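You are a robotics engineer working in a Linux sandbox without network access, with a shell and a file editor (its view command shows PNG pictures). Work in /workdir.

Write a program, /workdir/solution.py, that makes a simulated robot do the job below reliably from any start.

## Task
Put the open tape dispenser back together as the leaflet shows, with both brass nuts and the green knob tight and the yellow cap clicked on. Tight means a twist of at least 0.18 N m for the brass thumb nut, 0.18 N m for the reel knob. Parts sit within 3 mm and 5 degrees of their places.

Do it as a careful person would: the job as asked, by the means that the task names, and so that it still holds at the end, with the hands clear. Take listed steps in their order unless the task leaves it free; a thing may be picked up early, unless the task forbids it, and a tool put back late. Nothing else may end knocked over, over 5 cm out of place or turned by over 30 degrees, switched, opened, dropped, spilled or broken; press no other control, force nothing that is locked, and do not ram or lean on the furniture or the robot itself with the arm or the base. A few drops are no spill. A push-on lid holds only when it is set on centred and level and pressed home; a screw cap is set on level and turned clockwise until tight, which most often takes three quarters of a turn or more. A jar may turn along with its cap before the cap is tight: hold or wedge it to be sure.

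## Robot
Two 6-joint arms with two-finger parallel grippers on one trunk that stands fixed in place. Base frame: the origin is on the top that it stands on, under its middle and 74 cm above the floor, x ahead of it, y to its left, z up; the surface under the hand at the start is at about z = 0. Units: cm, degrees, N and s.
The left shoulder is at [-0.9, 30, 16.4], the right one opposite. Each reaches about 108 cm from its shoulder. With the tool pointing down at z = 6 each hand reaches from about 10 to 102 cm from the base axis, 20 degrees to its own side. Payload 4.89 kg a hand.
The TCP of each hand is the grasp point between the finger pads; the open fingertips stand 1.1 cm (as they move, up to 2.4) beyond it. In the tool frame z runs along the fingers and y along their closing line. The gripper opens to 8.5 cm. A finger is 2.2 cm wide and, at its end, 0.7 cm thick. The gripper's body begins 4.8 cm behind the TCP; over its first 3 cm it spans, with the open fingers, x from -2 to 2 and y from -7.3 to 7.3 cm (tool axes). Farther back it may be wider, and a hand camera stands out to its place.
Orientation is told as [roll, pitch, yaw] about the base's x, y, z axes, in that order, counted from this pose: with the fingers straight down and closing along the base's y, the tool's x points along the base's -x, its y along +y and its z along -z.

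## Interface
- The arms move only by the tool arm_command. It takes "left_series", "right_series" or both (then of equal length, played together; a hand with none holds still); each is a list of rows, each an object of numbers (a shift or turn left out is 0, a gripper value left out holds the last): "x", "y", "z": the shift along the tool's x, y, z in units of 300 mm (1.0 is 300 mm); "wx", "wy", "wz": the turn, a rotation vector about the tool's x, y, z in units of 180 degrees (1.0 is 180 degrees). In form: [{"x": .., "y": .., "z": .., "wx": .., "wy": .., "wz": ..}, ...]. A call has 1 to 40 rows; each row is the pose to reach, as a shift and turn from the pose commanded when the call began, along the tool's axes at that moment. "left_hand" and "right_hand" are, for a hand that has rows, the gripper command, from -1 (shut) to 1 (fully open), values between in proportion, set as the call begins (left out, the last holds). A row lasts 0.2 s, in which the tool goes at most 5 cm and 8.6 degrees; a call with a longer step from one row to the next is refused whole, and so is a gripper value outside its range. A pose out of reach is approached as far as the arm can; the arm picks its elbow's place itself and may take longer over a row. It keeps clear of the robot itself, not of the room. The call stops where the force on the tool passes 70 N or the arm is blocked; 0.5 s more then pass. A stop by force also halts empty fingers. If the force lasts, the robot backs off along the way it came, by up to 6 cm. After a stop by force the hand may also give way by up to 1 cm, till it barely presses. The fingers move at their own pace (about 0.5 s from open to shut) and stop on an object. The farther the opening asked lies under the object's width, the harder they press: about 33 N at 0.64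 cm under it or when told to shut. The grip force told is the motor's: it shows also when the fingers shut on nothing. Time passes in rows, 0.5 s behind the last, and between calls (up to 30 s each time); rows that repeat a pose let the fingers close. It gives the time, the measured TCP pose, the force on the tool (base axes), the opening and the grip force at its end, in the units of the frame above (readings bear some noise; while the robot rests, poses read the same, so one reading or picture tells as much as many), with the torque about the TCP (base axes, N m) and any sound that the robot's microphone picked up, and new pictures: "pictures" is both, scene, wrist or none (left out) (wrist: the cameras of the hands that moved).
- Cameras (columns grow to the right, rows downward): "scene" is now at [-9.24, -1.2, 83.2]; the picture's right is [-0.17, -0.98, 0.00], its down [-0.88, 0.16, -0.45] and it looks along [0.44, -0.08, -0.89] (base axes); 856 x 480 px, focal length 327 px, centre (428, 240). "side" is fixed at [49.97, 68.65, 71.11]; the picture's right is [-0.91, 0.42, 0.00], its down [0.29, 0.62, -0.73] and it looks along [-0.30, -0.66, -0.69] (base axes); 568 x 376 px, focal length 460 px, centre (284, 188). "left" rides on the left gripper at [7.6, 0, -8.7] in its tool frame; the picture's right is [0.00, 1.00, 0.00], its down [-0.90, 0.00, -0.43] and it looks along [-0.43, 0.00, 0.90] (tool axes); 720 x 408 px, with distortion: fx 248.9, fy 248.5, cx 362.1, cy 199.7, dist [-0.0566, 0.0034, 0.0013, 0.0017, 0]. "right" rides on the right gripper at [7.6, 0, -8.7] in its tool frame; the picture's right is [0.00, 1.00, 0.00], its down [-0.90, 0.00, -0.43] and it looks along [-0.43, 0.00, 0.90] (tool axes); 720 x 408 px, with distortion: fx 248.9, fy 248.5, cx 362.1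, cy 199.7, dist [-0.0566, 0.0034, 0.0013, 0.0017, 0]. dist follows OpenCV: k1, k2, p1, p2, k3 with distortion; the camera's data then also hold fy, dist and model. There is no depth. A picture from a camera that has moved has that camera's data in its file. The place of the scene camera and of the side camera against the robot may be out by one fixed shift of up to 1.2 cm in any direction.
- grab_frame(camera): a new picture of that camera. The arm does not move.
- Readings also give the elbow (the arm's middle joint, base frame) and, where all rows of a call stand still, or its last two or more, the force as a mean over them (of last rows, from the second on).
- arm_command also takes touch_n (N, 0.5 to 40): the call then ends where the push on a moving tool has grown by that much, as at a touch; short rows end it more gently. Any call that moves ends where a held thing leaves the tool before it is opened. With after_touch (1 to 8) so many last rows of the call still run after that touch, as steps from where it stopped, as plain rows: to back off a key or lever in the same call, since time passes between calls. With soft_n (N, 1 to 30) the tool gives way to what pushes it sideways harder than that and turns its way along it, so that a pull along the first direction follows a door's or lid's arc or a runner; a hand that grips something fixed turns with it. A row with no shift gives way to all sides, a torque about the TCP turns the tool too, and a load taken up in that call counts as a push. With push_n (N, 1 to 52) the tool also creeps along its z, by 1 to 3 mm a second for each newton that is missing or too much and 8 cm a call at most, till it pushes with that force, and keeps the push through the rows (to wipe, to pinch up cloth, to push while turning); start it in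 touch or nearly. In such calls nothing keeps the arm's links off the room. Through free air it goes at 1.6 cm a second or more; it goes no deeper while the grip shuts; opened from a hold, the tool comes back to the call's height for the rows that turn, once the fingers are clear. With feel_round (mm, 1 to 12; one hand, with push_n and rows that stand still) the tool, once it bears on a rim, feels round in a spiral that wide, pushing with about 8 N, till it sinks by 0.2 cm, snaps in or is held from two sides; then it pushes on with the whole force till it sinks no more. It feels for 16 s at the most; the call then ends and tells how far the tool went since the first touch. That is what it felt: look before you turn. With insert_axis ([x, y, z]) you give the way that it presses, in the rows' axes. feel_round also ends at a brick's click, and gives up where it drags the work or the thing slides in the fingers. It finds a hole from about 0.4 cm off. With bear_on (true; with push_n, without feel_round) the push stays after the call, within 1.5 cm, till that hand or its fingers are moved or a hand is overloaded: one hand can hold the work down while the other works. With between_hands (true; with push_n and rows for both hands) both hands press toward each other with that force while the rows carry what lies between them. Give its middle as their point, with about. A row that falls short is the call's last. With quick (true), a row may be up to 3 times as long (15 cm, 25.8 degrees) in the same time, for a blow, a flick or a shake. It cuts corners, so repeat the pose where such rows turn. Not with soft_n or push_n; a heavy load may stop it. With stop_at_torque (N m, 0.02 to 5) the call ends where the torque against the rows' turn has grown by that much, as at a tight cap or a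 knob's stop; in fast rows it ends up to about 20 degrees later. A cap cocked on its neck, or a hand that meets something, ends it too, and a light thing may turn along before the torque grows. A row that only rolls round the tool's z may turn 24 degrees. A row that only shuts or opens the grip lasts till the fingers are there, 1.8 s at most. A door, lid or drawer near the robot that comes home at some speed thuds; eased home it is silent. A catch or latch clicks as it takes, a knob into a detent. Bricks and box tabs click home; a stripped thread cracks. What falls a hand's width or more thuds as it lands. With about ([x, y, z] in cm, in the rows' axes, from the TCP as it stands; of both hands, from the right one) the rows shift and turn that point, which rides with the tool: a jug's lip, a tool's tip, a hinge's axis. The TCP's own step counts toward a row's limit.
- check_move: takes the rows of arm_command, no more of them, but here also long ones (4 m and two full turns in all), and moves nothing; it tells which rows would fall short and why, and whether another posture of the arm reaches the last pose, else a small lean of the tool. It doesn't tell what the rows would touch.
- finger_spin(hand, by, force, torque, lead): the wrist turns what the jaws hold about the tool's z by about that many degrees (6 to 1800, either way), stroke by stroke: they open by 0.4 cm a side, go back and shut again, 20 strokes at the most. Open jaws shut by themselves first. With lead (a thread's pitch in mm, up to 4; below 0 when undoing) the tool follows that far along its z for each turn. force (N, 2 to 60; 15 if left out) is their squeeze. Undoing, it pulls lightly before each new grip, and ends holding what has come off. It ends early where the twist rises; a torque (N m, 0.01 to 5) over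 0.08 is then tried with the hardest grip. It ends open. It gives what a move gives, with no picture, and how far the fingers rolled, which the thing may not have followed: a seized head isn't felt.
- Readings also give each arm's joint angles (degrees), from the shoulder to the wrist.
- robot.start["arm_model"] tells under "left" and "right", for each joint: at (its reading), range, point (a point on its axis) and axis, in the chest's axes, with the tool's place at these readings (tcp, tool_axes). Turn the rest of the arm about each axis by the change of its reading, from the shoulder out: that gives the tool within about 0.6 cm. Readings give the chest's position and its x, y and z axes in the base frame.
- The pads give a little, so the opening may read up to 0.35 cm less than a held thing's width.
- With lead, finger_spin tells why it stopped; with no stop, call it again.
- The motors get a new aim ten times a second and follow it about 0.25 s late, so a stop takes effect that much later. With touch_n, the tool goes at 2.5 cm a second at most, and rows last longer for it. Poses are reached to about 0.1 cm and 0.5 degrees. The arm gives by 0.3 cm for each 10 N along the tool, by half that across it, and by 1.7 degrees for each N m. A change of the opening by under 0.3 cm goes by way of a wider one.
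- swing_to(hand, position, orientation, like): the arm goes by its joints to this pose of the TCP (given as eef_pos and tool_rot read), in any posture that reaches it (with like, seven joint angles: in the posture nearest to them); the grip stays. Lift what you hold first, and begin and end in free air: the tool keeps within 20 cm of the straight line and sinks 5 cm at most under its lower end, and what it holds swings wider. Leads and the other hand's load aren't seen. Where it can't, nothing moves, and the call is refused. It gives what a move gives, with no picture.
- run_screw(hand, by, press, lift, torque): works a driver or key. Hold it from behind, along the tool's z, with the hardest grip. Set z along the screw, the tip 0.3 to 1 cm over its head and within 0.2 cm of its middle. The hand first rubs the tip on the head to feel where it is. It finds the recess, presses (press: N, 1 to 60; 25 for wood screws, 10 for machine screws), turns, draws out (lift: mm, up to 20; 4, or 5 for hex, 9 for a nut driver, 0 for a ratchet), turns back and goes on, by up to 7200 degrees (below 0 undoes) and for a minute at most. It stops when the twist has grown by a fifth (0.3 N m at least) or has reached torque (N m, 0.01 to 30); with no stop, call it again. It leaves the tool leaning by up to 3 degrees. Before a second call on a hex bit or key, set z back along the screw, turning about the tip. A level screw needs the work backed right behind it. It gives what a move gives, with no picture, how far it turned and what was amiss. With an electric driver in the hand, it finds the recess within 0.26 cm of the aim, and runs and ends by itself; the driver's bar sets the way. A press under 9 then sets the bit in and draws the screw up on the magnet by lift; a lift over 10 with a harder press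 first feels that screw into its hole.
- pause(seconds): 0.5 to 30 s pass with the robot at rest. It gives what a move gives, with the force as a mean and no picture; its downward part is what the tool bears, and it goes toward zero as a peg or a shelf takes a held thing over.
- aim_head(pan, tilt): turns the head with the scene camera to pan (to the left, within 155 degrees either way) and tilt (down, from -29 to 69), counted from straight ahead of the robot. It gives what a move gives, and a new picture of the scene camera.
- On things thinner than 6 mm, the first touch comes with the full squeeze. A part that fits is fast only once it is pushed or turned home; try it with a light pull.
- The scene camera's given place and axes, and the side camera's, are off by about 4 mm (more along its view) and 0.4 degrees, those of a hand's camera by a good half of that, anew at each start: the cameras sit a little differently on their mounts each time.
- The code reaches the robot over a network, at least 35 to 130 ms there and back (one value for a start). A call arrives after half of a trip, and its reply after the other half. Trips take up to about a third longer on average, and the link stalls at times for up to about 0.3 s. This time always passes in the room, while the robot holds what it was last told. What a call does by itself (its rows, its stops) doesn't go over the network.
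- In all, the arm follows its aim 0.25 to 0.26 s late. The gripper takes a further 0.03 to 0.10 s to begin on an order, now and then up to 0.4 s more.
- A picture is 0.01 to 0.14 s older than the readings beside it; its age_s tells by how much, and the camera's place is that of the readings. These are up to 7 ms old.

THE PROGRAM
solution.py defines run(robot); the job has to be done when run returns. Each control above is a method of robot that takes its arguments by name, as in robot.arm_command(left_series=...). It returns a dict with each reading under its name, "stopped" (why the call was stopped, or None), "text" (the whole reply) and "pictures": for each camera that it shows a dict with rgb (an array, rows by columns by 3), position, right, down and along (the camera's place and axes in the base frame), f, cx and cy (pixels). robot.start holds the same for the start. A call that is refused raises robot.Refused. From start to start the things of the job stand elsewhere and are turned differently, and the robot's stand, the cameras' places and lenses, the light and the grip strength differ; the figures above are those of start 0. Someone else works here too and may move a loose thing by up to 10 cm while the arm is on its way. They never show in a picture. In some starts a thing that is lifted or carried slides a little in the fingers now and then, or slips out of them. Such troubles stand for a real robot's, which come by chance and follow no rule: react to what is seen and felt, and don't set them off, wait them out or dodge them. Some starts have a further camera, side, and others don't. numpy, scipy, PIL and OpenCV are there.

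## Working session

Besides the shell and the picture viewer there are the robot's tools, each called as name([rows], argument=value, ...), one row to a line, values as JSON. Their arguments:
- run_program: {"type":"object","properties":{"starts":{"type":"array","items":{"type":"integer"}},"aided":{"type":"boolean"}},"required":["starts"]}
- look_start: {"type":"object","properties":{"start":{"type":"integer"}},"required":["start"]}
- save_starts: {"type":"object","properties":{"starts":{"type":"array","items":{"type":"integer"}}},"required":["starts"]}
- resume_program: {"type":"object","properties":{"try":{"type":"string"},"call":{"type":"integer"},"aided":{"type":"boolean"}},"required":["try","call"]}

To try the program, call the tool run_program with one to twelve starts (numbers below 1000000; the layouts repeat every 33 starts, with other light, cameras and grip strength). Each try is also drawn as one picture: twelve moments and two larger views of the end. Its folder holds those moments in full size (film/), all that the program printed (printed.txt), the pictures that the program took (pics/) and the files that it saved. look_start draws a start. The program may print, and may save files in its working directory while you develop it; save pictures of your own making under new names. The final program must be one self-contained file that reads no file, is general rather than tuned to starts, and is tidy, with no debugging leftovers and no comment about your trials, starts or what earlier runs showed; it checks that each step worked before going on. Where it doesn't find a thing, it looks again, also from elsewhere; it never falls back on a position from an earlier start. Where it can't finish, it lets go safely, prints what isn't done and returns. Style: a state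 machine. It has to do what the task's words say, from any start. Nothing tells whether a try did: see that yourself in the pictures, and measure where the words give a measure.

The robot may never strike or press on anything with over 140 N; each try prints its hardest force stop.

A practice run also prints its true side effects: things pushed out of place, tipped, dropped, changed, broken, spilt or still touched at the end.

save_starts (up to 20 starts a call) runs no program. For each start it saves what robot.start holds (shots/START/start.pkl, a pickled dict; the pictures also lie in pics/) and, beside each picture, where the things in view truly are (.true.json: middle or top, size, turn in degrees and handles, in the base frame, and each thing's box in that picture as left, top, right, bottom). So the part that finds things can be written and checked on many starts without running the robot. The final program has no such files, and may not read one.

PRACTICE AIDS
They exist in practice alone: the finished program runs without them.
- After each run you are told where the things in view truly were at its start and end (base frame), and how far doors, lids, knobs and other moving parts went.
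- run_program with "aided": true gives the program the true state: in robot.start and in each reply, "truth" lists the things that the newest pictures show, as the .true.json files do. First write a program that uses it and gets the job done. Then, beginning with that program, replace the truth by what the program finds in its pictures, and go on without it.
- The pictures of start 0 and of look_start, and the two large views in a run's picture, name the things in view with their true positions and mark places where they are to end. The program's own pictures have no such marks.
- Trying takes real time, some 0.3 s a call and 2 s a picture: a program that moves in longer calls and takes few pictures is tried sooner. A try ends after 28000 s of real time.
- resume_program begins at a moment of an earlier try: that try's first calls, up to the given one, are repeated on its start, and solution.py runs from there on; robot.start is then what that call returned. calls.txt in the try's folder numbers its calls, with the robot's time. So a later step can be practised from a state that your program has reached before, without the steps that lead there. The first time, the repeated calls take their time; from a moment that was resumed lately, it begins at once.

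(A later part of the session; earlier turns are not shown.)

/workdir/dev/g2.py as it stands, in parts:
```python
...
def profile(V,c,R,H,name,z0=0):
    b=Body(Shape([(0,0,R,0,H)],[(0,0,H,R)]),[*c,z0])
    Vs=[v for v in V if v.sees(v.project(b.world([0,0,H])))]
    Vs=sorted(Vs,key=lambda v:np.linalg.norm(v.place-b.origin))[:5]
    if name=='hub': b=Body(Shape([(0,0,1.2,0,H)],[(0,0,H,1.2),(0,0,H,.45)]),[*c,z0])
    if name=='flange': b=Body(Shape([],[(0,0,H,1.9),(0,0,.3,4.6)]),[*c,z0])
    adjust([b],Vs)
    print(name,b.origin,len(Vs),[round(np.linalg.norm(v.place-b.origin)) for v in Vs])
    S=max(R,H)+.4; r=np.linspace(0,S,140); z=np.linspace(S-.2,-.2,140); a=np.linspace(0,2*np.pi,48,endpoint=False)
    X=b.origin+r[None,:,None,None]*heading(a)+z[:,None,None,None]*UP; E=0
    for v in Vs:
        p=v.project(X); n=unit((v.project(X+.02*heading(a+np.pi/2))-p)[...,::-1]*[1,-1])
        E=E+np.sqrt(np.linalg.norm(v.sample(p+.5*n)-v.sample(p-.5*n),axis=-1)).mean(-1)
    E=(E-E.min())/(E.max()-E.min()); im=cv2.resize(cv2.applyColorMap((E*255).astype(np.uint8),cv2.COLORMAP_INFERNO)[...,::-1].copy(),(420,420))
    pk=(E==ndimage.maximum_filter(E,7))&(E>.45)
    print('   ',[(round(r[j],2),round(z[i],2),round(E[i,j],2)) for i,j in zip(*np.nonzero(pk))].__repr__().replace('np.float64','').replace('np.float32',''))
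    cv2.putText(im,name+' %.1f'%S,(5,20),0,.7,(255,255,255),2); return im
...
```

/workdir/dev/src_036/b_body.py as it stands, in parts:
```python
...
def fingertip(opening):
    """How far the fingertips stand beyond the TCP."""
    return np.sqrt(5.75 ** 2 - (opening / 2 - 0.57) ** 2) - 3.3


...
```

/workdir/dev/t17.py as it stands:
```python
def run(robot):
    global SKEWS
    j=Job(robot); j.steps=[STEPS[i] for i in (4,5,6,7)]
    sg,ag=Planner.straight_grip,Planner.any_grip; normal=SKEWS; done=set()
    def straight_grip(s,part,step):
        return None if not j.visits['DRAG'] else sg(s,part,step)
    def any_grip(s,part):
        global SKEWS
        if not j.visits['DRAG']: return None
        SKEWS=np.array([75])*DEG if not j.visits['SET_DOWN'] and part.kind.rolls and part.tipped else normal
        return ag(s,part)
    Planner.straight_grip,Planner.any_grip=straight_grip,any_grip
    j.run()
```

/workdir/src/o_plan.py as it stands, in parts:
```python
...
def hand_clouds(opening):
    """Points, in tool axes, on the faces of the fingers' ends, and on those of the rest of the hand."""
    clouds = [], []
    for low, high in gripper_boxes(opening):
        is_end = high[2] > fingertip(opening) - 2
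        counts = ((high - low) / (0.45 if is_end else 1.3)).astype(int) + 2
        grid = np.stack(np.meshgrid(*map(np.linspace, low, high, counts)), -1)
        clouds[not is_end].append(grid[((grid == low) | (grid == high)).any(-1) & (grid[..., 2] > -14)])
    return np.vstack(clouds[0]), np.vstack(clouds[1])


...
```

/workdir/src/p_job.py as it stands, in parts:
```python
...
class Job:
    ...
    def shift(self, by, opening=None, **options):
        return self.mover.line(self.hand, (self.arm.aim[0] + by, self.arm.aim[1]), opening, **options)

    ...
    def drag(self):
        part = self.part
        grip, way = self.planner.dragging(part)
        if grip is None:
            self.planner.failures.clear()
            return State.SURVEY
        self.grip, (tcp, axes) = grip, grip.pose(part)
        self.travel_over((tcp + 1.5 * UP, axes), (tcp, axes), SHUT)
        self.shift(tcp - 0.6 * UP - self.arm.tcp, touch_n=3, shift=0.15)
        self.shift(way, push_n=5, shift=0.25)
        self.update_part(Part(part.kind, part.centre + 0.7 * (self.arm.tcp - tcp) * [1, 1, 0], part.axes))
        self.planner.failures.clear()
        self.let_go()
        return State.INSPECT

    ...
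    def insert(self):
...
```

```bash
cd /workdir; cp dev/solution_036.py solution.py; L=runs/040_start150/log.txt; grep "^##\|^# \|^[A-Z]\|out of reach" $L | grep -v "rivals\|No room\|# case" | sed 's/ F\[.*g[0-9]* / /; s/hand out of reach, approached as far as the arm can//; s/np.float64//g; s/ on the .*//' | cut -c1-120 | tr '\n' '|' | sed 's/|##/\n/g' | head -90
```

```text
## 0 0 SURVEY sleeve|# survey case [32.83 -1.55  0.  ] 0.55
 42 86 CHOOSE sleeve
 42 86 APPROACH sleeve
 42 86 INSPECT sleeve|# inspect 4 [45.13 27.6   2.  ] 0.0 0.59
 50 112 APPROACH sleeve
 50 112 DRAG sleeve
 55 128 INSPECT sleeve|# inspect 4 [48.56 27.66  2.  ] 0.0 0.65
 63 147 APPROACH sleeve|# approach True [48.51 27.66  2.  ] [-0.05 -0.01  0.  ] 0.69
 65 153 GRASP sleeve|# grip [ 0.03 -0.01 -0.  ] 0.1 0.52
 70 159 ALIGN sleeve|# grip [-0.    0.    0.02] 0.2 0.51
 72 163 INSERT sleeve|# engage [ 0.02 -0.02 13.2 ]|# inserted 4.96 5.0
 79 178 CHECK sleeve|# check 1 5.1 5.0 0.73
 80 178 CHOOSE sleeve
 80 178 INSPECT sleeve|# inspect 4 [28.81 41.48  0.77] 90.0 0.54
 88 194 APPROACH sleeve
 88 194 DRAG sleeve
 93 210 INSPECT sleeve|# inspect 4 [27.64 41.9   0.77] 90.0 0.54
 101 227 APPROACH sleeve|# approach False [27.65 41.89  0.77] [ 0.01 -0.01  0.  ] 0.48
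 103 234 GRASP sleeve
 108 242 INSPECT sleeve|# inspect 4 [26.89 43.7   0.77] 90.0 0.6
 116 258 APPROACH sleeve|# approach False [26.89 43.66  0.77] [-0.   -0.04  0.  ] 0.48
 118 265 GRASP sleeve|# grip [-0.01  0.   -0.01] 90.0 0.34
 123 270 SET_DOWN sleeve
 127 279 INSPECT sleeve|# inspect 4 [36.22 48.28  0.77] 90.0 0.6
 135 297 APPROACH sleeve|# approach False [36.25 48.24  0.77] [ 0.03 -0.05  0.  ] 0.76
 137 304 GRASP sleeve|# grip [0.03 0.   0.  ] 90.0 0.62
 143 311 SET_DOWN sleeve
 147 323 APPROACH sleeve|# approach True [35.98 47.88  2.  ] [-0.04 -0.04  0.  ] 0.75
 149 327 GRASP sleeve|# grip [-0.04 -0.   -0.  ] 0.2 0.44
 154 332 ALIGN sleeve|# grip [-0.   -0.    0.05] 0.1 0.51
 156 337 INSERT sleeve|# engage [-0.02 -0.02 13.22]|# inserted 4.93 5.0
 162 351 CHECK sleeve|# check 1 5.2 5.0 0.62
 163 351 CHOOSE bridge bar
 163 351 APPROACH bridge bar
 163 351 INSPECT bridge bar|# inspect 4 [40.7 27.   2.3] 0.0 0.88
 171 369 APPROACH bridge bar
 171 369 DRAG bridge bar
 176 382 INSPECT bridge bar|# inspect 4 [40.6  27.01  2.3 ] 0.0 0.89
 184 401 APPROACH bridge bar|# approach True [40.58 27.04  2.3 ] [-0.03  0.03  0.  ] 0.69
 186 409 GRASP bridge bar|# grip [-0.02 -0.    0.  ] 0.0 0.77
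 191 414 ALIGN bridge bar|# grip [-0.   -0.    0.02] 0.0 0.82
 193 418 INSERT bridge bar|# engage [ 0.02  0.06 11.54]|# inserted 8.98 9.0
 201 430 CHECK bridge bar|# check 1 9.0 9.0 0.55
 202 430 CHOOSE thumb nut
 202 430 APPROACH thumb nut
 202 430 INSPECT thumb nut|# inspect 4 [28.52 25.21  1.55] 0.0 0.79
 210 448 APPROACH thumb nut
 210 448 DRAG thumb nut
 215 464 INSPECT thumb nut|# inspect 4 [29.89 25.35  1.74] 41.06 0.74
 223 483 APPROACH thumb nut
 223 483 DRAG thumb nut
 228 499 INSPECT thumb nut|# inspect 4 [30.19 25.45  1.78] 41.31 0.75
 236 517 APPROACH thumb nut
 236 517 DRAG thumb nut
 241 533 INSPECT thumb nut|# inspect 4 [32.73 25.53  1.55] 0.0 0.77
 249 551 APPROACH thumb nut|# approach True [32.69 25.52  1.55] [-0.04 -0.01  0.  ] 0.73
 251 558 GRASP thumb nut|# grip [ 0.01  0.   -0.  ] 0.1 0.65
 256 563 ALIGN thumb nut|# grip [ 0.   -0.    0.07] 0.36 0.51
 258 566 INSERT thumb nut|# engage [-0.06  0.04 11.9 ]|# inserted 10.12 10.1
 262 571 TIGHTEN thumb nut
 272 731 CHECK thumb nut|# check 1 9.5 9.6 0.59
 273 731 CHOOSE []
 273 731 FINISH []|The dispenser is put together.|
```

```bash
cd /workdir; L=runs/040_start150/log.txt; grep -n "stopped" $L | grep -v "as was asked" | cut -c1-330; awk '/## 101 /,/## 108 /' $L | cut -c1-250; awk '/## 118 /,/## 127 /' $L | cut -c1-200;  awk '/## 171 369 DRAG/,/## 176 /' $L | cut -c1-160; awk '/## 88 194 DRAG/,/## 93 /' $L | cut -c1-160
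```

```text
101:  174.9 l n2 {'push_n': 10, 'feel_round': 4} -> [26.19 -8.52  8.95] [0.0, -0.1, -53.3] F[-1.3  0.2  0.4] T[-0.02  0.01  0.  ] w1.49 g33 ['the left tool went since the first touch: [-0.05, 0.01, -4.6]', 'stopped in row 2 (left hand): it sank and bears again, or is held from two sides; the commanded pose is now the measured on
147:  238.5 l n4 {'left_hand': -1.0} -> [28.34 41.58  3.34] [-0.6, 24.0, -18.5] F[ 0.5 -0.3  1. ] T[0.02 0.04 0.02] w2.76 g0 ['stops so far: 1, the hardest at 70 N', 'stopped in row 1 (left hand): the force on the tool passed its limit at 70 N (the readings are from after the stop); the commanded pose is now the measured one']
226:  348.3 l n2 {'push_n': 10, 'feel_round': 4} -> [37.26 -9.93  8.97] [-0.1, -0.5, -52.9] F[-0.8 -0.3  0.5] T[ 0.02  0.01 -0.01] w1.51 g33 ['the left tool went since the first touch: [-0.02, 0.08, -4.6]', 'stops so far: 1, the hardest at 70 N', 'stopped in row 2 (left hand): it sank and bears again, or is held from two sides; 
253:  379.4 l n14 {'push_n': 5} -> [40.91 27.08  5.15] [0.1, 0.1, 0.0] F[-0.1 -0.3  0.2] T[-0.01 -0.08  0.03] w0.00 g26 ['stops so far: 2, the hardest at 70 N', 'stopped in row 3 (left hand): the force on the tool passed its limit at 70 N (the readings are from after the stop); the commanded pose is now the measured one']
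290:  427.2 l n2 {'push_n': 10, 'feel_round': 4} -> [31.66 -9.27 11.17] [0.6, -0.6, -8.7] F[ 0.3 -0.1  0.9] T[-0.01 -0.02  0.05] w2.58 g34 ['the left tool went since the first touch: [0.06, -0.07, -0.6]', 'stops so far: 2, the hardest at 70 N', 'stopped in row 2 (left hand): it sank and bears again, or is held from two sides; th
397:  714.7 finger_spin l n0 {'hand': 'left', 'by': 1080, 'force': 15, 'torque': 0.2, 'lead': 1.0} -> [25.95 -8.28 12.62] [0.3, -0.6, -36.3] F[ 0.  -0.9 -1.7] T[-0.01  0.04  0.  ] w3.82 g0 ['stops so far: 2, the hardest at 70 N', 'fingers rolled: 2.0', 'strokes: 2', 'stopped: the twist at the wrist rose to the torque asked for']
399:  727.5 finger_spin l n0 {'hand': 'left', 'by': 90, 'force': 15, 'torque': 0.28, 'lead': 1.0} -> [25.92 -8.28 12.67] [0.4, -0.3, -40.7] F[-0.2  0.1  0.2] T[0.01 0.   0.03] w3.93 g0 ['stops so far: 2, the hardest at 70 N', 'fingers rolled: 1.0', 'strokes: 2', 'stopped: the twist at the wrist rose to the torque asked for']
## 101 227 APPROACH sleeve on the feed-side stud
  234.4 l n28 {'left_hand': 0.84} -> [28.05 41.49  7.79] [0.0, 24.1, -18.3] F[0.3 0.3 0.2] T[-0.02  0.02  0.01] w7.82 g0 
view 38 left true [27.7, 41.9, 0.7] tilt 90 off(tool) [-0.08  0.02  0.04]
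# approach False [27.65 41.89  0.77] [ 0.01 -0.01  0.  ] 0.48
## 103 234 GRASP sleeve on the feed-side stud
  235.5 l n2 {'left_hand': 0.47} -> [28.18 41.78  5.88] [0.0, 24.1, -18.3] F[-1.3  1.  -0.3] T[-0.02  0.02  0.03] w6.23 g0 
  237.6 l n2 {'touch_n': 5} -> [28.2  41.71  2.91] [0.0, 24.1, -18.3] F[-0.6  0.1  0.6] T[-0.03 -0.02 -0.01] w6.23 g0 ["stopped in row 2 (left hand): the force on the tool changed by as much as was asked; the commanded pose now lies on the row's line
  238.5 l n4 {'left_hand': -1.0} -> [28.34 41.58  3.34] [-0.6, 24.0, -18.5] F[ 0.5 -0.3  1. ] T[0.02 0.04 0.02] w2.76 g0 ['stops so far: 1, the hardest at 70 N', 'stopped in row 1 (left hand): the force on the tool passed its limit at 70 N (the readi
  240.0 l n4 {'left_hand': 0.47} -> [28.34 41.6   3.41] [-0.5, 24.0, -18.5] F[-0.3 -0.5 -0.7] T[ 0.   -0.03  0.02] w6.24 g0 ['stops so far: 1, the hardest at 70 N']
  241.6 l n5 {} -> [28.44 41.47 15.9 ] [-0.5, 24.0, -18.5] F[-0.9  0.5  0.4] T[ 0.02  0.   -0.01] w6.24 g0 ['stops so far: 1, the hardest at 70 N']
## 108 242 INSPECT sleeve on the feed-side stud
## 118 265 GRASP sleeve on the feed-side stud
  265.6 l n2 {'left_hand': 0.47} -> [27.43 43.65  5.88] [0.2, 24.1, -1.0] F[-0.2  0.2 -0.2] T[ 0.03 -0.05  0.01] w6.28 g0 ['stops so far: 1, the hardest at 70 N']
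  267.5 l n2 {'touch_n': 5} -> [27.39 43.67  3.1 ] [0.2, 24.1, -1.0] F[-0.1  0.1 -0.8] T[-0.02  0.01  0.  ] w6.28 g0 ['stops so far: 1, the hardest at 70 N']
  268.5 l n2 {'touch_n': 5} -> [27.4  43.69  2.94] [0.2, 24.1, -1.0] F[ 0.4 -0.4  0.2] T[0.   0.   0.01] w6.28 g0 ['stops so far: 1, the hardest at 70 N']
  270.2 l n4 {'left_hand': -1.0} -> [27.41 43.69  2.99] [0.2, 24.0, -1.0] F[-0.5  1.5  0.7] T[-0.02  0.   -0.01] w4.25 g33 ['stops so far: 1, the hardest at 70 N']
view 44 left true [26.9, 43.7, 0.8] tilt 90 off(tool) [ 0.    0.04 -0.03]
# grip [-0.01  0.   -0.01] 90.0 0.34
## 123 270 SET_DOWN sleeve on the feed-side stud
  274.1 l n15 {} -> [35.62 47.81  4.87] [0.1, 0.0, 30.1] F[-0.4  0.1  0.1] T[-0.01  0.01  0.01] w4.25 g34 ['stops so far: 1, the hardest at 70 N']
  276.3 l n9 {'touch_n': 3} -> [35.65 47.87  3.23] [0.1, 0.0, 30.1] F[ 0.9 -0.5 -0.5] T[ 0.01 -0.03 -0.01] w4.22 g34 ['stops so far: 1, the hardest at 70 N', "stopped in row 8 (left hand): the force o
  277.9 l n4 {'left_hand': 0.47} -> [35.65 47.87  3.23] [0.1, 0.0, 30.1] F[-0.1  0.2 -0.1] T[-0.02  0.    0.04] w6.27 g0 ['stops so far: 1, the hardest at 70 N']
  279.4 l n5 {} -> [35.5  47.73 15.77] [0.1, 0.0, 30.1] F[-0.5  0.3  0.7] T[-0.02  0.01  0.02] w6.27 g0 ['stops so far: 1, the hardest at 70 N']
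## 127 279 INSPECT sleeve on the feed-side stud
## 171 369 DRAG bridge bar on the row of shafts
  375.4 l n26 {'left_hand': -1.0} -> [40.7  26.85  6.51] [0.1, -0.1, 0.0] F[ 0.4  0.2 -0.1] T[0.01 0.03 0.02] w0.00 g26 ['stops so far: 1, the hardest at 70 N']
  378.4 l n14 {'touch_n': 3} -> [40.67 27.07  5.  ] [0.1, -0.1, 0.0] F[-0.8  0.5  0.2] T[ 0.03 -0.01  0.02] w0.00 g25 ['stops so far: 1, the hardest at 70 N', "
  379.4 l n14 {'push_n': 5} -> [40.91 27.08  5.15] [0.1, 0.1, 0.0] F[-0.1 -0.3  0.2] T[-0.01 -0.08  0.03] w0.00 g26 ['stops so far: 2, the hardest at 70 N', 'st
  380.8 l n4 {'left_hand': -1.0} -> [40.96 27.08  5.  ] [0.1, -0.1, 0.0] F[-0.3  0.1 -1. ] T[ 0.03 -0.01 -0.04] w0.00 g26 ['stops so far: 2, the hardest at 70 N
  382.3 l n5 {} -> [40.71 27.03 15.95] [0.1, -0.1, 0.0] F[-0.3 -0.7  0. ] T[-0.02  0.    0.01] w0.00 g26 ['stops so far: 2, the hardest at 70 N']
## 176 382 INSPECT bridge bar on the row of shafts
## 88 194 DRAG sleeve on the feed-side stud
  201.0 l n27 {'left_hand': -1.0} -> [28.22 41.7   5.56] [-0.3, 12.1, 0.0] F[-0.7  0.4 -0.8] T[0.01 0.03 0.04] w0.00 g27 
  204.2 l n14 {'touch_n': 3} -> [28.31 41.37  4.05] [-0.3, 12.1, 0.0] F[ 1.  -0.8  0.5] T[ 0.   -0.02 -0.01] w0.00 g27 ["stopped in row 12 (left hand): the forc
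  207.5 l n14 {'push_n': 5} -> [28.27 44.86  4.02] [-0.3, 12.1, 0.0] F[-0.8 -0.1  0.3] T[0.   0.01 0.03] w0.00 g26 
  208.9 l n4 {'left_hand': -1.0} -> [28.27 44.85  4.03] [-0.3, 12.1, 0.0] F[ 0.2  1.3 -0.4] T[-0.01 -0.03  0.03] w0.00 g27 
  210.4 l n5 {} -> [28.16 44.94 15.89] [-0.3, 12.1, 0.0] F[ 0.   0.  -0.4] T[ 0.01 -0.03  0.  ] w0.00 g27 
## 93 210 INSPECT sleeve on the feed-side stud
```

```bash
cd /workdir; python - <<'E'
import sys; sys.path.insert(0,'dev'); from ed import sub
sub('o_plan.py','''        is_end = high[2] > fingertip(opening) - 2
''','''        is_end = high[2] > fingertip(opening) - 2
        high[2] += is_end * (fingertip(max(opening - 1.6, 1.2)) - fingertip(opening))     # they reach out as they shut
''')
sub('p_job.py','self.shift(way, push_n=5, shift=0.25)','self.shift(way, push_n=4, touch_n=20, shift=0.2)')
E
sed -i 's/for i in (4,5,6,7)/for i in (6,4,5)/' dev/t17.py; dev/build.sh dev/rec.py dev/t17.py
(timeout 1500 python dev/fake.py 0 33 -1 > /tmp/f0.txt 2>&1; echo done >> /tmp/f0.txt) &
```

```text
1899 solution.py
```

resume_program(try="036_start150", call=1, aided=true)

```text
start 150: the program ran to its end; ended at 777 s after 365 calls; force stops 0; side effects: none; picture: runs/041_start150/film.png
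truly, at the start (base frame, cm): open dispenser case middle [32.8, -1.5, 5.6], turned 82.0 degrees; pillar sleeve middle [45.1, 27.6, 2.0], turned 18.0 degrees; brass bush middle [48.4, 23.8, 0.5], turned 35.0 degrees; pillar sleeve middle [28.8, 41.5, 0.7], turned -176.0 degrees; ribbed feed roller middle [18.2, 44.4, 1.5], turned -166.0 degrees; rubber pinch roller middle [35.8, 22.2, 2.3], turned 48.0 degrees; bridge bar middle [40.7, 27.0, 2.3], turned 0.0 degrees; guide spool middle [46.9, 8.6, 2.0], turned 4.0 degrees; reel hub middle [36.2, -19.5, 2.3], turned -89.0 degrees; small tape roll middle [40.2, -32.6, 1.0], turned 106.0 degrees; reel flange middle [25.8, -32.4, 0.8], turned 27.0 degrees; brass thumb nut middle [28.5, 25.2, 1.6], turned 169.0 degrees; brass thumb nut middle [13.5, 25.2, 0.8], turned 43.0 degrees; shaft cap middle [13.1, -9.4, 0.7], turned 178.0 degrees; reel knob middle [16.9, -1.3, 0.8], turned 162.0 degrees; dispenser leaflet middle [62.9, 0.3, 13.3], turned -85.0 degrees
truly, at the end (base frame, cm): open dispenser case middle [32.4, -1.6, 5.6], turned 81.0 degrees; pillar sleeve middle [40.0, 48.0, 2.0], turned 46.0 degrees; brass bush middle [48.4, 23.8, 0.5], turned 35.0 degrees; pillar sleeve middle [28.8, 41.5, 0.7], turned -176.0 degrees; ribbed feed roller middle [18.2, 44.4, 1.5], turned -166.0 degrees; rubber pinch roller middle [34.9, 22.1, 2.3], turned 49.0 degrees; bridge bar middle [31.2, -9.2, 5.3], turned -99.0 degrees; guide spool middle [46.9, 8.6, 2.0], turned 4.0 degrees; reel hub middle [36.2, -19.5, 2.3], turned -89.0 degrees; small tape roll middle [40.2, -32.6, 1.0], turned 106.0 degrees; reel flange middle [25.8, -32.4, 0.8], turned 27.0 degrees; brass thumb nut middle [28.5, 25.2, 1.6], turned 169.0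 degrees; brass thumb nut middle [13.5, 25.2, 0.8], turned 43.0 degrees; shaft cap middle [13.1, -9.4, 0.7], turned 178.0 degrees; reel knob middle [16.9, -1.3, 0.8], turned 162.0 degrees; roller bin middle [60.8, 56.0, 6.3], turned -88.0 degrees
No room to grip the bridge bar.
No room to grip the bridge bar.
No room to grip the sleeve.
No room to grip the sleeve.
Giving up: align was tried too often.
Not done: sleeve on the pinch-side stud; sleeve on the feed-side stud
```

```bash
cd /workdir; cp dev/solution_036.py solution.py; cat > dev/brief.sh <<'E'
#!/bin/bash
grep "^##\|^# \|^[A-Z]\|out of reach\|passed its limit" /workdir/runs/$1/log.txt | grep -v "rivals\|No room\|# case\|# grip\|# engage" | sed 's/ F\[.*g[0-9]* / /; s/hand out of reach, approached as far as the arm can//; s/np.float64//g; s/\(^##.*\) on the .*/\1/' | cut -c1-180 | tr '\n' '|' | sed 's/|##/\n/g'
E
chmod +x dev/brief.sh; dev/brief.sh 041_start150 | head -70; grep "'push_n': 4" runs/041_start150/log.txt | cut -c1-250; cat /tmp/f0.txt
```

```text
## 0 0 SURVEY bridge bar|# survey case [32.83 -1.54  0.  ] 0.54
 42 86 CHOOSE bridge bar
 42 86 APPROACH bridge bar
 42 86 INSPECT bridge bar|# inspect 4 [40.69 27.    2.3 ] 0.0 0.88
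 50 110 APPROACH bridge bar
 50 110 DRAG bridge bar
 55 127 INSPECT bridge bar|# inspect 4 [38.16 26.98  1.81] 41.1 0.67
 63 145 APPROACH bridge bar|# approach False [38.16 26.98  1.81] [-0. -0. -0.] 0.45
 65 155 GRASP bridge bar
 70 161 TOPPLE bridge bar
 75 168 INSPECT bridge bar|# inspect 4 [37.25 26.97  1.73] 36.26 0.75
 83 185 APPROACH bridge bar|# approach False [37.25 26.99  1.73] [-0.    0.02  0.  ] 0.75
 85 194 GRASP bridge bar
 90 200 TOPPLE bridge bar
 95 207 INSPECT bridge bar|# inspect 4 [37.65 27.07  1.65] 29.53 0.75
 103 224 APPROACH bridge bar|# approach False [37.61 27.07  1.63] [-0.05 -0.   -0.03] 0.5
 105 233 GRASP bridge bar
 108 237 TOPPLE bridge bar
 113 244 INSPECT bridge bar|# inspect 4 [37.05 27.03  1.1 ] 0.0 0.66
 121 261 APPROACH bridge bar|# approach True [37.04 27.04  1.1 ] [-0.01  0.01  0.  ] 0.65
 123 269 GRASP bridge bar
 127 273 ALIGN bridge bar
 129 276 INSERT bridge bar|# inserted 9.06 9.0
 135 285 CHECK bridge bar|# check 1 9.0 9.0 0.4
 136 285 CHOOSE sleeve
 136 285 APPROACH sleeve
 136 285 INSPECT sleeve|# inspect 4 [45.13 27.6   2.  ] 0.0 0.61
 144 303 APPROACH sleeve
 144 303 DRAG sleeve
 149 320 INSPECT sleeve|# inspect 4 [48.51 27.63  2.  ] 0.0 0.65
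 157 339 APPROACH sleeve|# approach True [48.47 27.63  2.  ] [-0.04 -0.    0.  ] 0.73
 159 345 GRASP sleeve
 163 350 ALIGN sleeve
 165 353 INSERT sleeve|# inserted 5.61 5.0
 171 367 ALIGN sleeve
 173 369 INSERT sleeve|# inserted 5.62 5.0
 177 379 SET_DOWN sleeve
 181 389 INSPECT sleeve|# inspect 4 [39.99 48.06  2.  ] 0.0 0.68
 189 409 APPROACH sleeve|# approach True [39.98 48.02  2.  ] [-0.   -0.04  0.  ] 0.75
 191 414 GRASP sleeve
 196 419 ALIGN sleeve
 198 424 INSERT sleeve|# inserted 5.52 5.0
 202 432 ALIGN sleeve
 204 434 INSERT sleeve|# inserted 5.54 5.0
 209 448 SET_DOWN sleeve
 213 458 INSPECT sleeve|# inspect 4 [39.84 47.98  2.  ] 0.0 0.69
 221 477 APPROACH sleeve|# approach True [39.83 47.95  2.  ] [-0.   -0.04  0.  ] 0.77
 223 482 GRASP sleeve
 229 489 ALIGN sleeve
 231 494 INSERT sleeve|# inserted 5.55 5.0
 235 506 ALIGN sleeve
 237 508 INSERT sleeve|# inserted 5.58 5.0
 242 518 SET_DOWN sleeve
 246 528 INSPECT sleeve|# inspect 4 [40.05 47.99  2.  ] 0.0 0.71
 254 547 APPROACH sleeve|# approach True [40.05 47.93  2.  ] [ 0.01 -0.06  0.  ] 0.78
 256 552 GRASP sleeve
 262 559 ALIGN sleeve
 264 564 INSERT sleeve|# inserted 5.58 5.0
 268 573 ALIGN sleeve
 270 575 INSERT sleeve|# inserted 5.62 5.0
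 275 587 SET_DOWN sleeve
 279 597 INSPECT sleeve|# inspect 4 [40.07 48.01  2.  ] 0.0 0.68
 287 616 APPROACH sleeve|# approach True [40.06 47.95  2.  ] [-0.   -0.06  0.  ] 0.77
 289 621 GRASP sleeve
 295 628 ALIGN sleeve
 297 633 INSERT sleeve|# inserted 5.58 5.0
 302 645 ALIGN sleeve
 304 646 INSERT sleeve|# inserted 5.54 5.0
 308 656 SET_DOWN sleeve
 312 666 INSPECT sleeve|# inspect 4 [39.98 48.06  2.  ] 0.0 0.68
  124.0 l n18 {'push_n': 4, 'touch_n': 20} -> [37.22 26.79  4.84] [0.0, 0.0, 0.0] F[ 0.1 -0.6 -0.5] T[-0.03 -0.01  0.01] w0.01 g27 
  317.3 l n18 {'push_n': 4, 'touch_n': 20} -> [48.54 27.74  6.37] [0.0, -0.2, 0.1] F[-0.8  0.7  4.4] T[-0.01  0.1   0.03] w0.01 g23 
0: 1x EXC DEV
                                                      ~~~~~~~~~^^^^^^^^^^^^^^^^^^^^^^^^^^^^^^^^
  File "/workdir/src/d_fit.py", line 185, in exactness
    points, pixels, normals = body.edges(view, others)
                              ~~~~~~~~~~^^^^^^^^^^^^^^
  File "/workdir/src/d_fit.py", line 101, in edges
    points, tangents = self.shape.outline(self.local(view.place))
                                                     ^^^^^^^^^^
AttributeError: int object has no attribute place
@(INSPECT, (feed, [45.3, 1.8, 1.2], 90), r)
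3: 1x EXC DEV
                                                      ~~~~~~~~~^^^^^^^^^^^^^^^^^^^^^^^^^^^^^^^^
  File "/workdir/src/d_fit.py", line 185, in exactness
    points, pixels, normals = body.edges(view, others)
                              ~~~~~~~~~~^^^^^^^^^^^^^^
  File "/workdir/src/d_fit.py", line 101, in edges
    points, tangents = self.shape.outline(self.local(view.place))
                                                     ^^^^^^^^^^
AttributeError: int object has no attribute place
@(INSPECT, (pinch, [36.1, 47.5, 1.2], 90), l)
5: 1x No room to grip the bush.@((bush, [25.0, 30.0, 0.4], 0), l)
5: 1x EXC DEV
                                                      ~~~~~~~~~^^^^^^^^^^^^^^^^^^^^^^^^^^^^^^^^
  File "/workdir/src/d_fit.py", line 185, in exactness
    points, pixels, normals = body.edges(view, others)
                              ~~~~~~~~~~^^^^^^^^^^^^^^
  File "/workdir/src/d_fit.py", line 101, in edges
    points, tangents = self.shape.outline(self.local(view.place))
                                                     ^^^^^^^^^^
AttributeError: int object has no attribute place
@(INSPECT, (bush, [25.0, 30.0, 0.4], 0), l)
9: 1x EXC DEV
                                                      ~~~~~~~~~^^^^^^^^^^^^^^^^^^^^^^^^^^^^^^^^
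  File "/workdir/src/d_fit.py", line 185, in exactness
    points, pixels, normals = body.edges(view, others)
                              ~~~~~~~~~~^^^^^^^^^^^^^^
  File "/workdir/src/d_fit.py", line 101, in edges
    points, tangents = self.shape.outline(self.local(view.place))
                                                     ^^^^^^^^^^
AttributeError: int object has no attribute place
@(INSPECT, (bush, [44.5, 37.8, 0.8], 41), r)
17: 1x EXC DEV
                                                      ~~~~~~~~~^^^^^^^^^^^^^^^^^^^^^^^^^^^^^^^^
  File "/workdir/src/d_fit.py", line 185, in exactness
    points, pixels, normals = body.edges(view, others)
                              ~~~~~~~~~~^^^^^^^^^^^^^^
  File "/workdir/src/d_fit.py", line 101, in edges
    points, tangents = self.shape.outline(self.local(view.place))
                                                     ^^^^^^^^^^
AttributeError: int object has no attribute place
@(INSPECT, (sleeve, [21.7, 44.6, 0.7], 90), r)
18: 1x EXC DEV
                                                      ~~~~~~~~~^^^^^^^^^^^^^^^^^^^^^^^^^^^^^^^^
  File "/workdir/src/d_fit.py", line 185, in exactness
    points, pixels, normals = body.edges(view, others)
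                              ~~~~~~~~~~^^^^^^^^^^^^^^
  File "/workdir/src/d_fit.py", line 101, in edges
    points, tangents = self.shape.outline(self.local(view.place))
                                                     ^^^^^^^^^^
AttributeError: int object has no attribute place
@(INSPECT, (sleeve, [28.8, 41.5, 0.7], 90), l)
19: 1x No room to grip the cap.@((cap, [25.0, 30.0, 0.8], 0), l)
19: 1x EXC DEV
                                                      ~~~~~~~~~^^^^^^^^^^^^^^^^^^^^^^^^^^^^^^^^
  File "/workdir/src/d_fit.py", line 185, in exactness
    points, pixels, normals = body.edges(view, others)
                              ~~~~~~~~~~^^^^^^^^^^^^^^
  File "/workdir/src/d_fit.py", line 101, in edges
    points, tangents = self.shape.outline(self.local(view.place))
                                                     ^^^^^^^^^^
AttributeError: int object has no attribute place
@(INSPECT, (cap, [25.0, 30.0, 0.8], 0), l)
21: 1x EXC DEV
                                                      ~~~~~~~~~^^^^^^^^^^^^^^^^^^^^^^^^^^^^^^^^
  File "/workdir/src/d_fit.py", line 185, in exactness
    points, pixels, normals = body.edges(view, others)
                              ~~~~~~~~~~^^^^^^^^^^^^^^
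  File "/workdir/src/d_fit.py", line 101, in edges
    points, tangents = self.shape.outline(self.local(view.place))
                                                     ^^^^^^^^^^
AttributeError: int object has no attribute place
@(INSPECT, (sleeve, [38.5, 37.0, 0.7], 90), r)
22: 1x No room to grip the bush.@((bush, [25.0, 30.0, 0.4], 0), l)
22: 1x EXC DEV
                                                      ~~~~~~~~~^^^^^^^^^^^^^^^^^^^^^^^^^^^^^^^^
  File "/workdir/src/d_fit.py", line 185, in exactness
    points, pixels, normals = body.edges(view, others)
                              ~~~~~~~~~~^^^^^^^^^^^^^^
  File "/workdir/src/d_fit.py", line 101, in edges
    points, tangents = self.shape.outline(self.local(view.place))
                                                     ^^^^^^^^^^
AttributeError: int object has no attribute place
@(INSPECT, (bush, [25.0, 30.0, 0.4], 0), l)
26: 1x EXC DEV
                                                      ~~~~~~~~~^^^^^^^^^^^^^^^^^^^^^^^^^^^^^^^^
  File "/workdir/src/d_fit.py", line 185, in exactness
    points, pixels, normals = body.edges(view, others)
                              ~~~~~~~~~~^^^^^^^^^^^^^^
  File "/workdir/src/d_fit.py", line 101, in edges
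    points, tangents = self.shape.outline(self.local(view.place))
                                                     ^^^^^^^^^^
AttributeError: int object has no attribute place
@(INSPECT, (bush, [39.5, 8.9, 0.8], 43), r)
28: 1x No room to grip the bush.@((bush, [25.0, 30.0, 0.4], 0), r)
28: 1x EXC DEV
                                                      ~~~~~~~~~^^^^^^^^^^^^^^^^^^^^^^^^^^^^^^^^
  File "/workdir/src/d_fit.py", line 185, in exactness
    points, pixels, normals = body.edges(view, others)
                              ~~~~~~~~~~^^^^^^^^^^^^^^
  File "/workdir/src/d_fit.py", line 101, in edges
    points, tangents = self.shape.outline(self.local(view.place))
                                                     ^^^^^^^^^^
AttributeError: int object has no attribute place
@(INSPECT, (bush, [25.0, 30.0, 0.4], 0), r)
30: 1x EXC DEV
                                                      ~~~~~~~~~^^^^^^^^^^^^^^^^^^^^^^^^^^^^^^^^
  File "/workdir/src/d_fit.py", line 185, in exactness
    points, pixels, normals = body.edges(view, others)
                              ~~~~~~~~~~^^^^^^^^^^^^^^
  File "/workdir/src/d_fit.py", line 101, in edges
    points, tangents = self.shape.outline(self.local(view.place))
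                                                     ^^^^^^^^^^
AttributeError: int object has no attribute place
@(INSPECT, (bush, [44.4, 17.4, 0.9], 43), r)
done
```

```bash
cd /workdir && ls && ls dev && grep -n "#DEV" src/*.py | cut -c1-200 | head -60 && wc -l src/*.py && cat dev/final.sh
```

```text
__pycache__
dev
log.txt
pics
runs
shots
solution.py
src
start0
truthlib.py
T10.py
base.py
brief.sh
build.sh
c1.py
c10.py
c11.py
c12.py
c13.py
c14.py
c2.py
c3.py
c4.py
c5.py
c6.py
c7.py
c8.py
c9.py
cover.py
ed.py
f1.py
fake.py
final.sh
g1.py
g10.py
g2.py
g3.py
g4.py
g5.py
g6.py
g7.py
g8.py
g9.py
h1.py
h2.py
h3.py
k1.py
k2.py
k3.py
lib.py
m2.py
margins.py
mont.py
moved.py
moves.py
n1.py
n2.py
n3.py
n4.py
n5.py
n6.py
n7.py
n8.py
n9.py
names.py
p1.py
p2.py
p3.py
p4.py
p5.py
p6.py
p7.py
p8.py
q1.py
r1.py
r2.py
r3.py
r4.py
r5.py
r6.py
r7.py
r8.py
rec.py
resume.py
show.sh
slides.py
solution_036.py
src_026
src_029
src_032
src_035
src_036
sum.py
t1.py
t10.py
t11.py
t12.py
t13.py
t14.py
t15.py
t16.py
t17.py
t2.py
t3.py
t4.py
t5.py
t6.py
t7.py
t8.py
t9.py
tight.py
u.py
u1.py
u2.py
u3.py
u4.py
util.py
v.py
x.py
src/g_find.py:160:        self.lead = lead, level.score, cocked.score, cocked.tilt / DEG  #DEV
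src/p_job.py:55:            self.note(state)  #DEV
src/p_job.py:146:        self.note("case", case.origin - before[0], angle_between(case.axes, before[1]) / DEG, likeness(case, views, others))  #DEV
src/p_job.py:160:        self.note("grip", (part.centre - self.held().centre) @ arm.axes, part.tilt / DEG, likeness(part, views, [fingers]))  #DEV
src/p_job.py:206:        self.note("survey case", case.origin, likeness(case, views))  #DEV
src/p_job.py:229:        self.note("inspect", len(views), seen.centre, seen.tilt / DEG, seen.score)  #DEV
src/p_job.py:232:        self.note("rivals", [(each.kind.name, each.score, exactness(each, views, [self.scene.case])) for each in [seen, *rivals]])  #DEV
src/p_job.py:257:        self.note("approach", self.straight, seen.centre, seen.centre - part.centre, seen.score)  #DEV
src/p_job.py:363:        self.note("engage", self.scene.case.local(self.held().centre) - [step.shaft.x, step.shaft.y, 0])  #DEV
src/p_job.py:368:        self.note("inserted", self.foot(), goal)  #DEV
src/p_job.py:416:                self.note("check", len(views), part.origin[2], step.seat, part.score)  #DEV
   39 src/a_head.py
  119 src/b_body.py
   97 src/c_view.py
  201 src/d_fit.py
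  119 src/e_things.py
   51 src/f_plan.py
  314 src/g_find.py
  100 src/m_rig.py
  136 src/n_motion.py
  202 src/o_plan.py
  448 src/p_job.py
 1826 total
#!/bin/bash
cd /workdir; cat src/[a-z]_*.py | grep -v "#DEV" > solution.py; python3 -m py_compile solution.py && wc -l solution.py; python dev/names.py | grep -v "unused local"; grep -n "note(\|DEV\|open(\|pickle\|truth" solution.py
```

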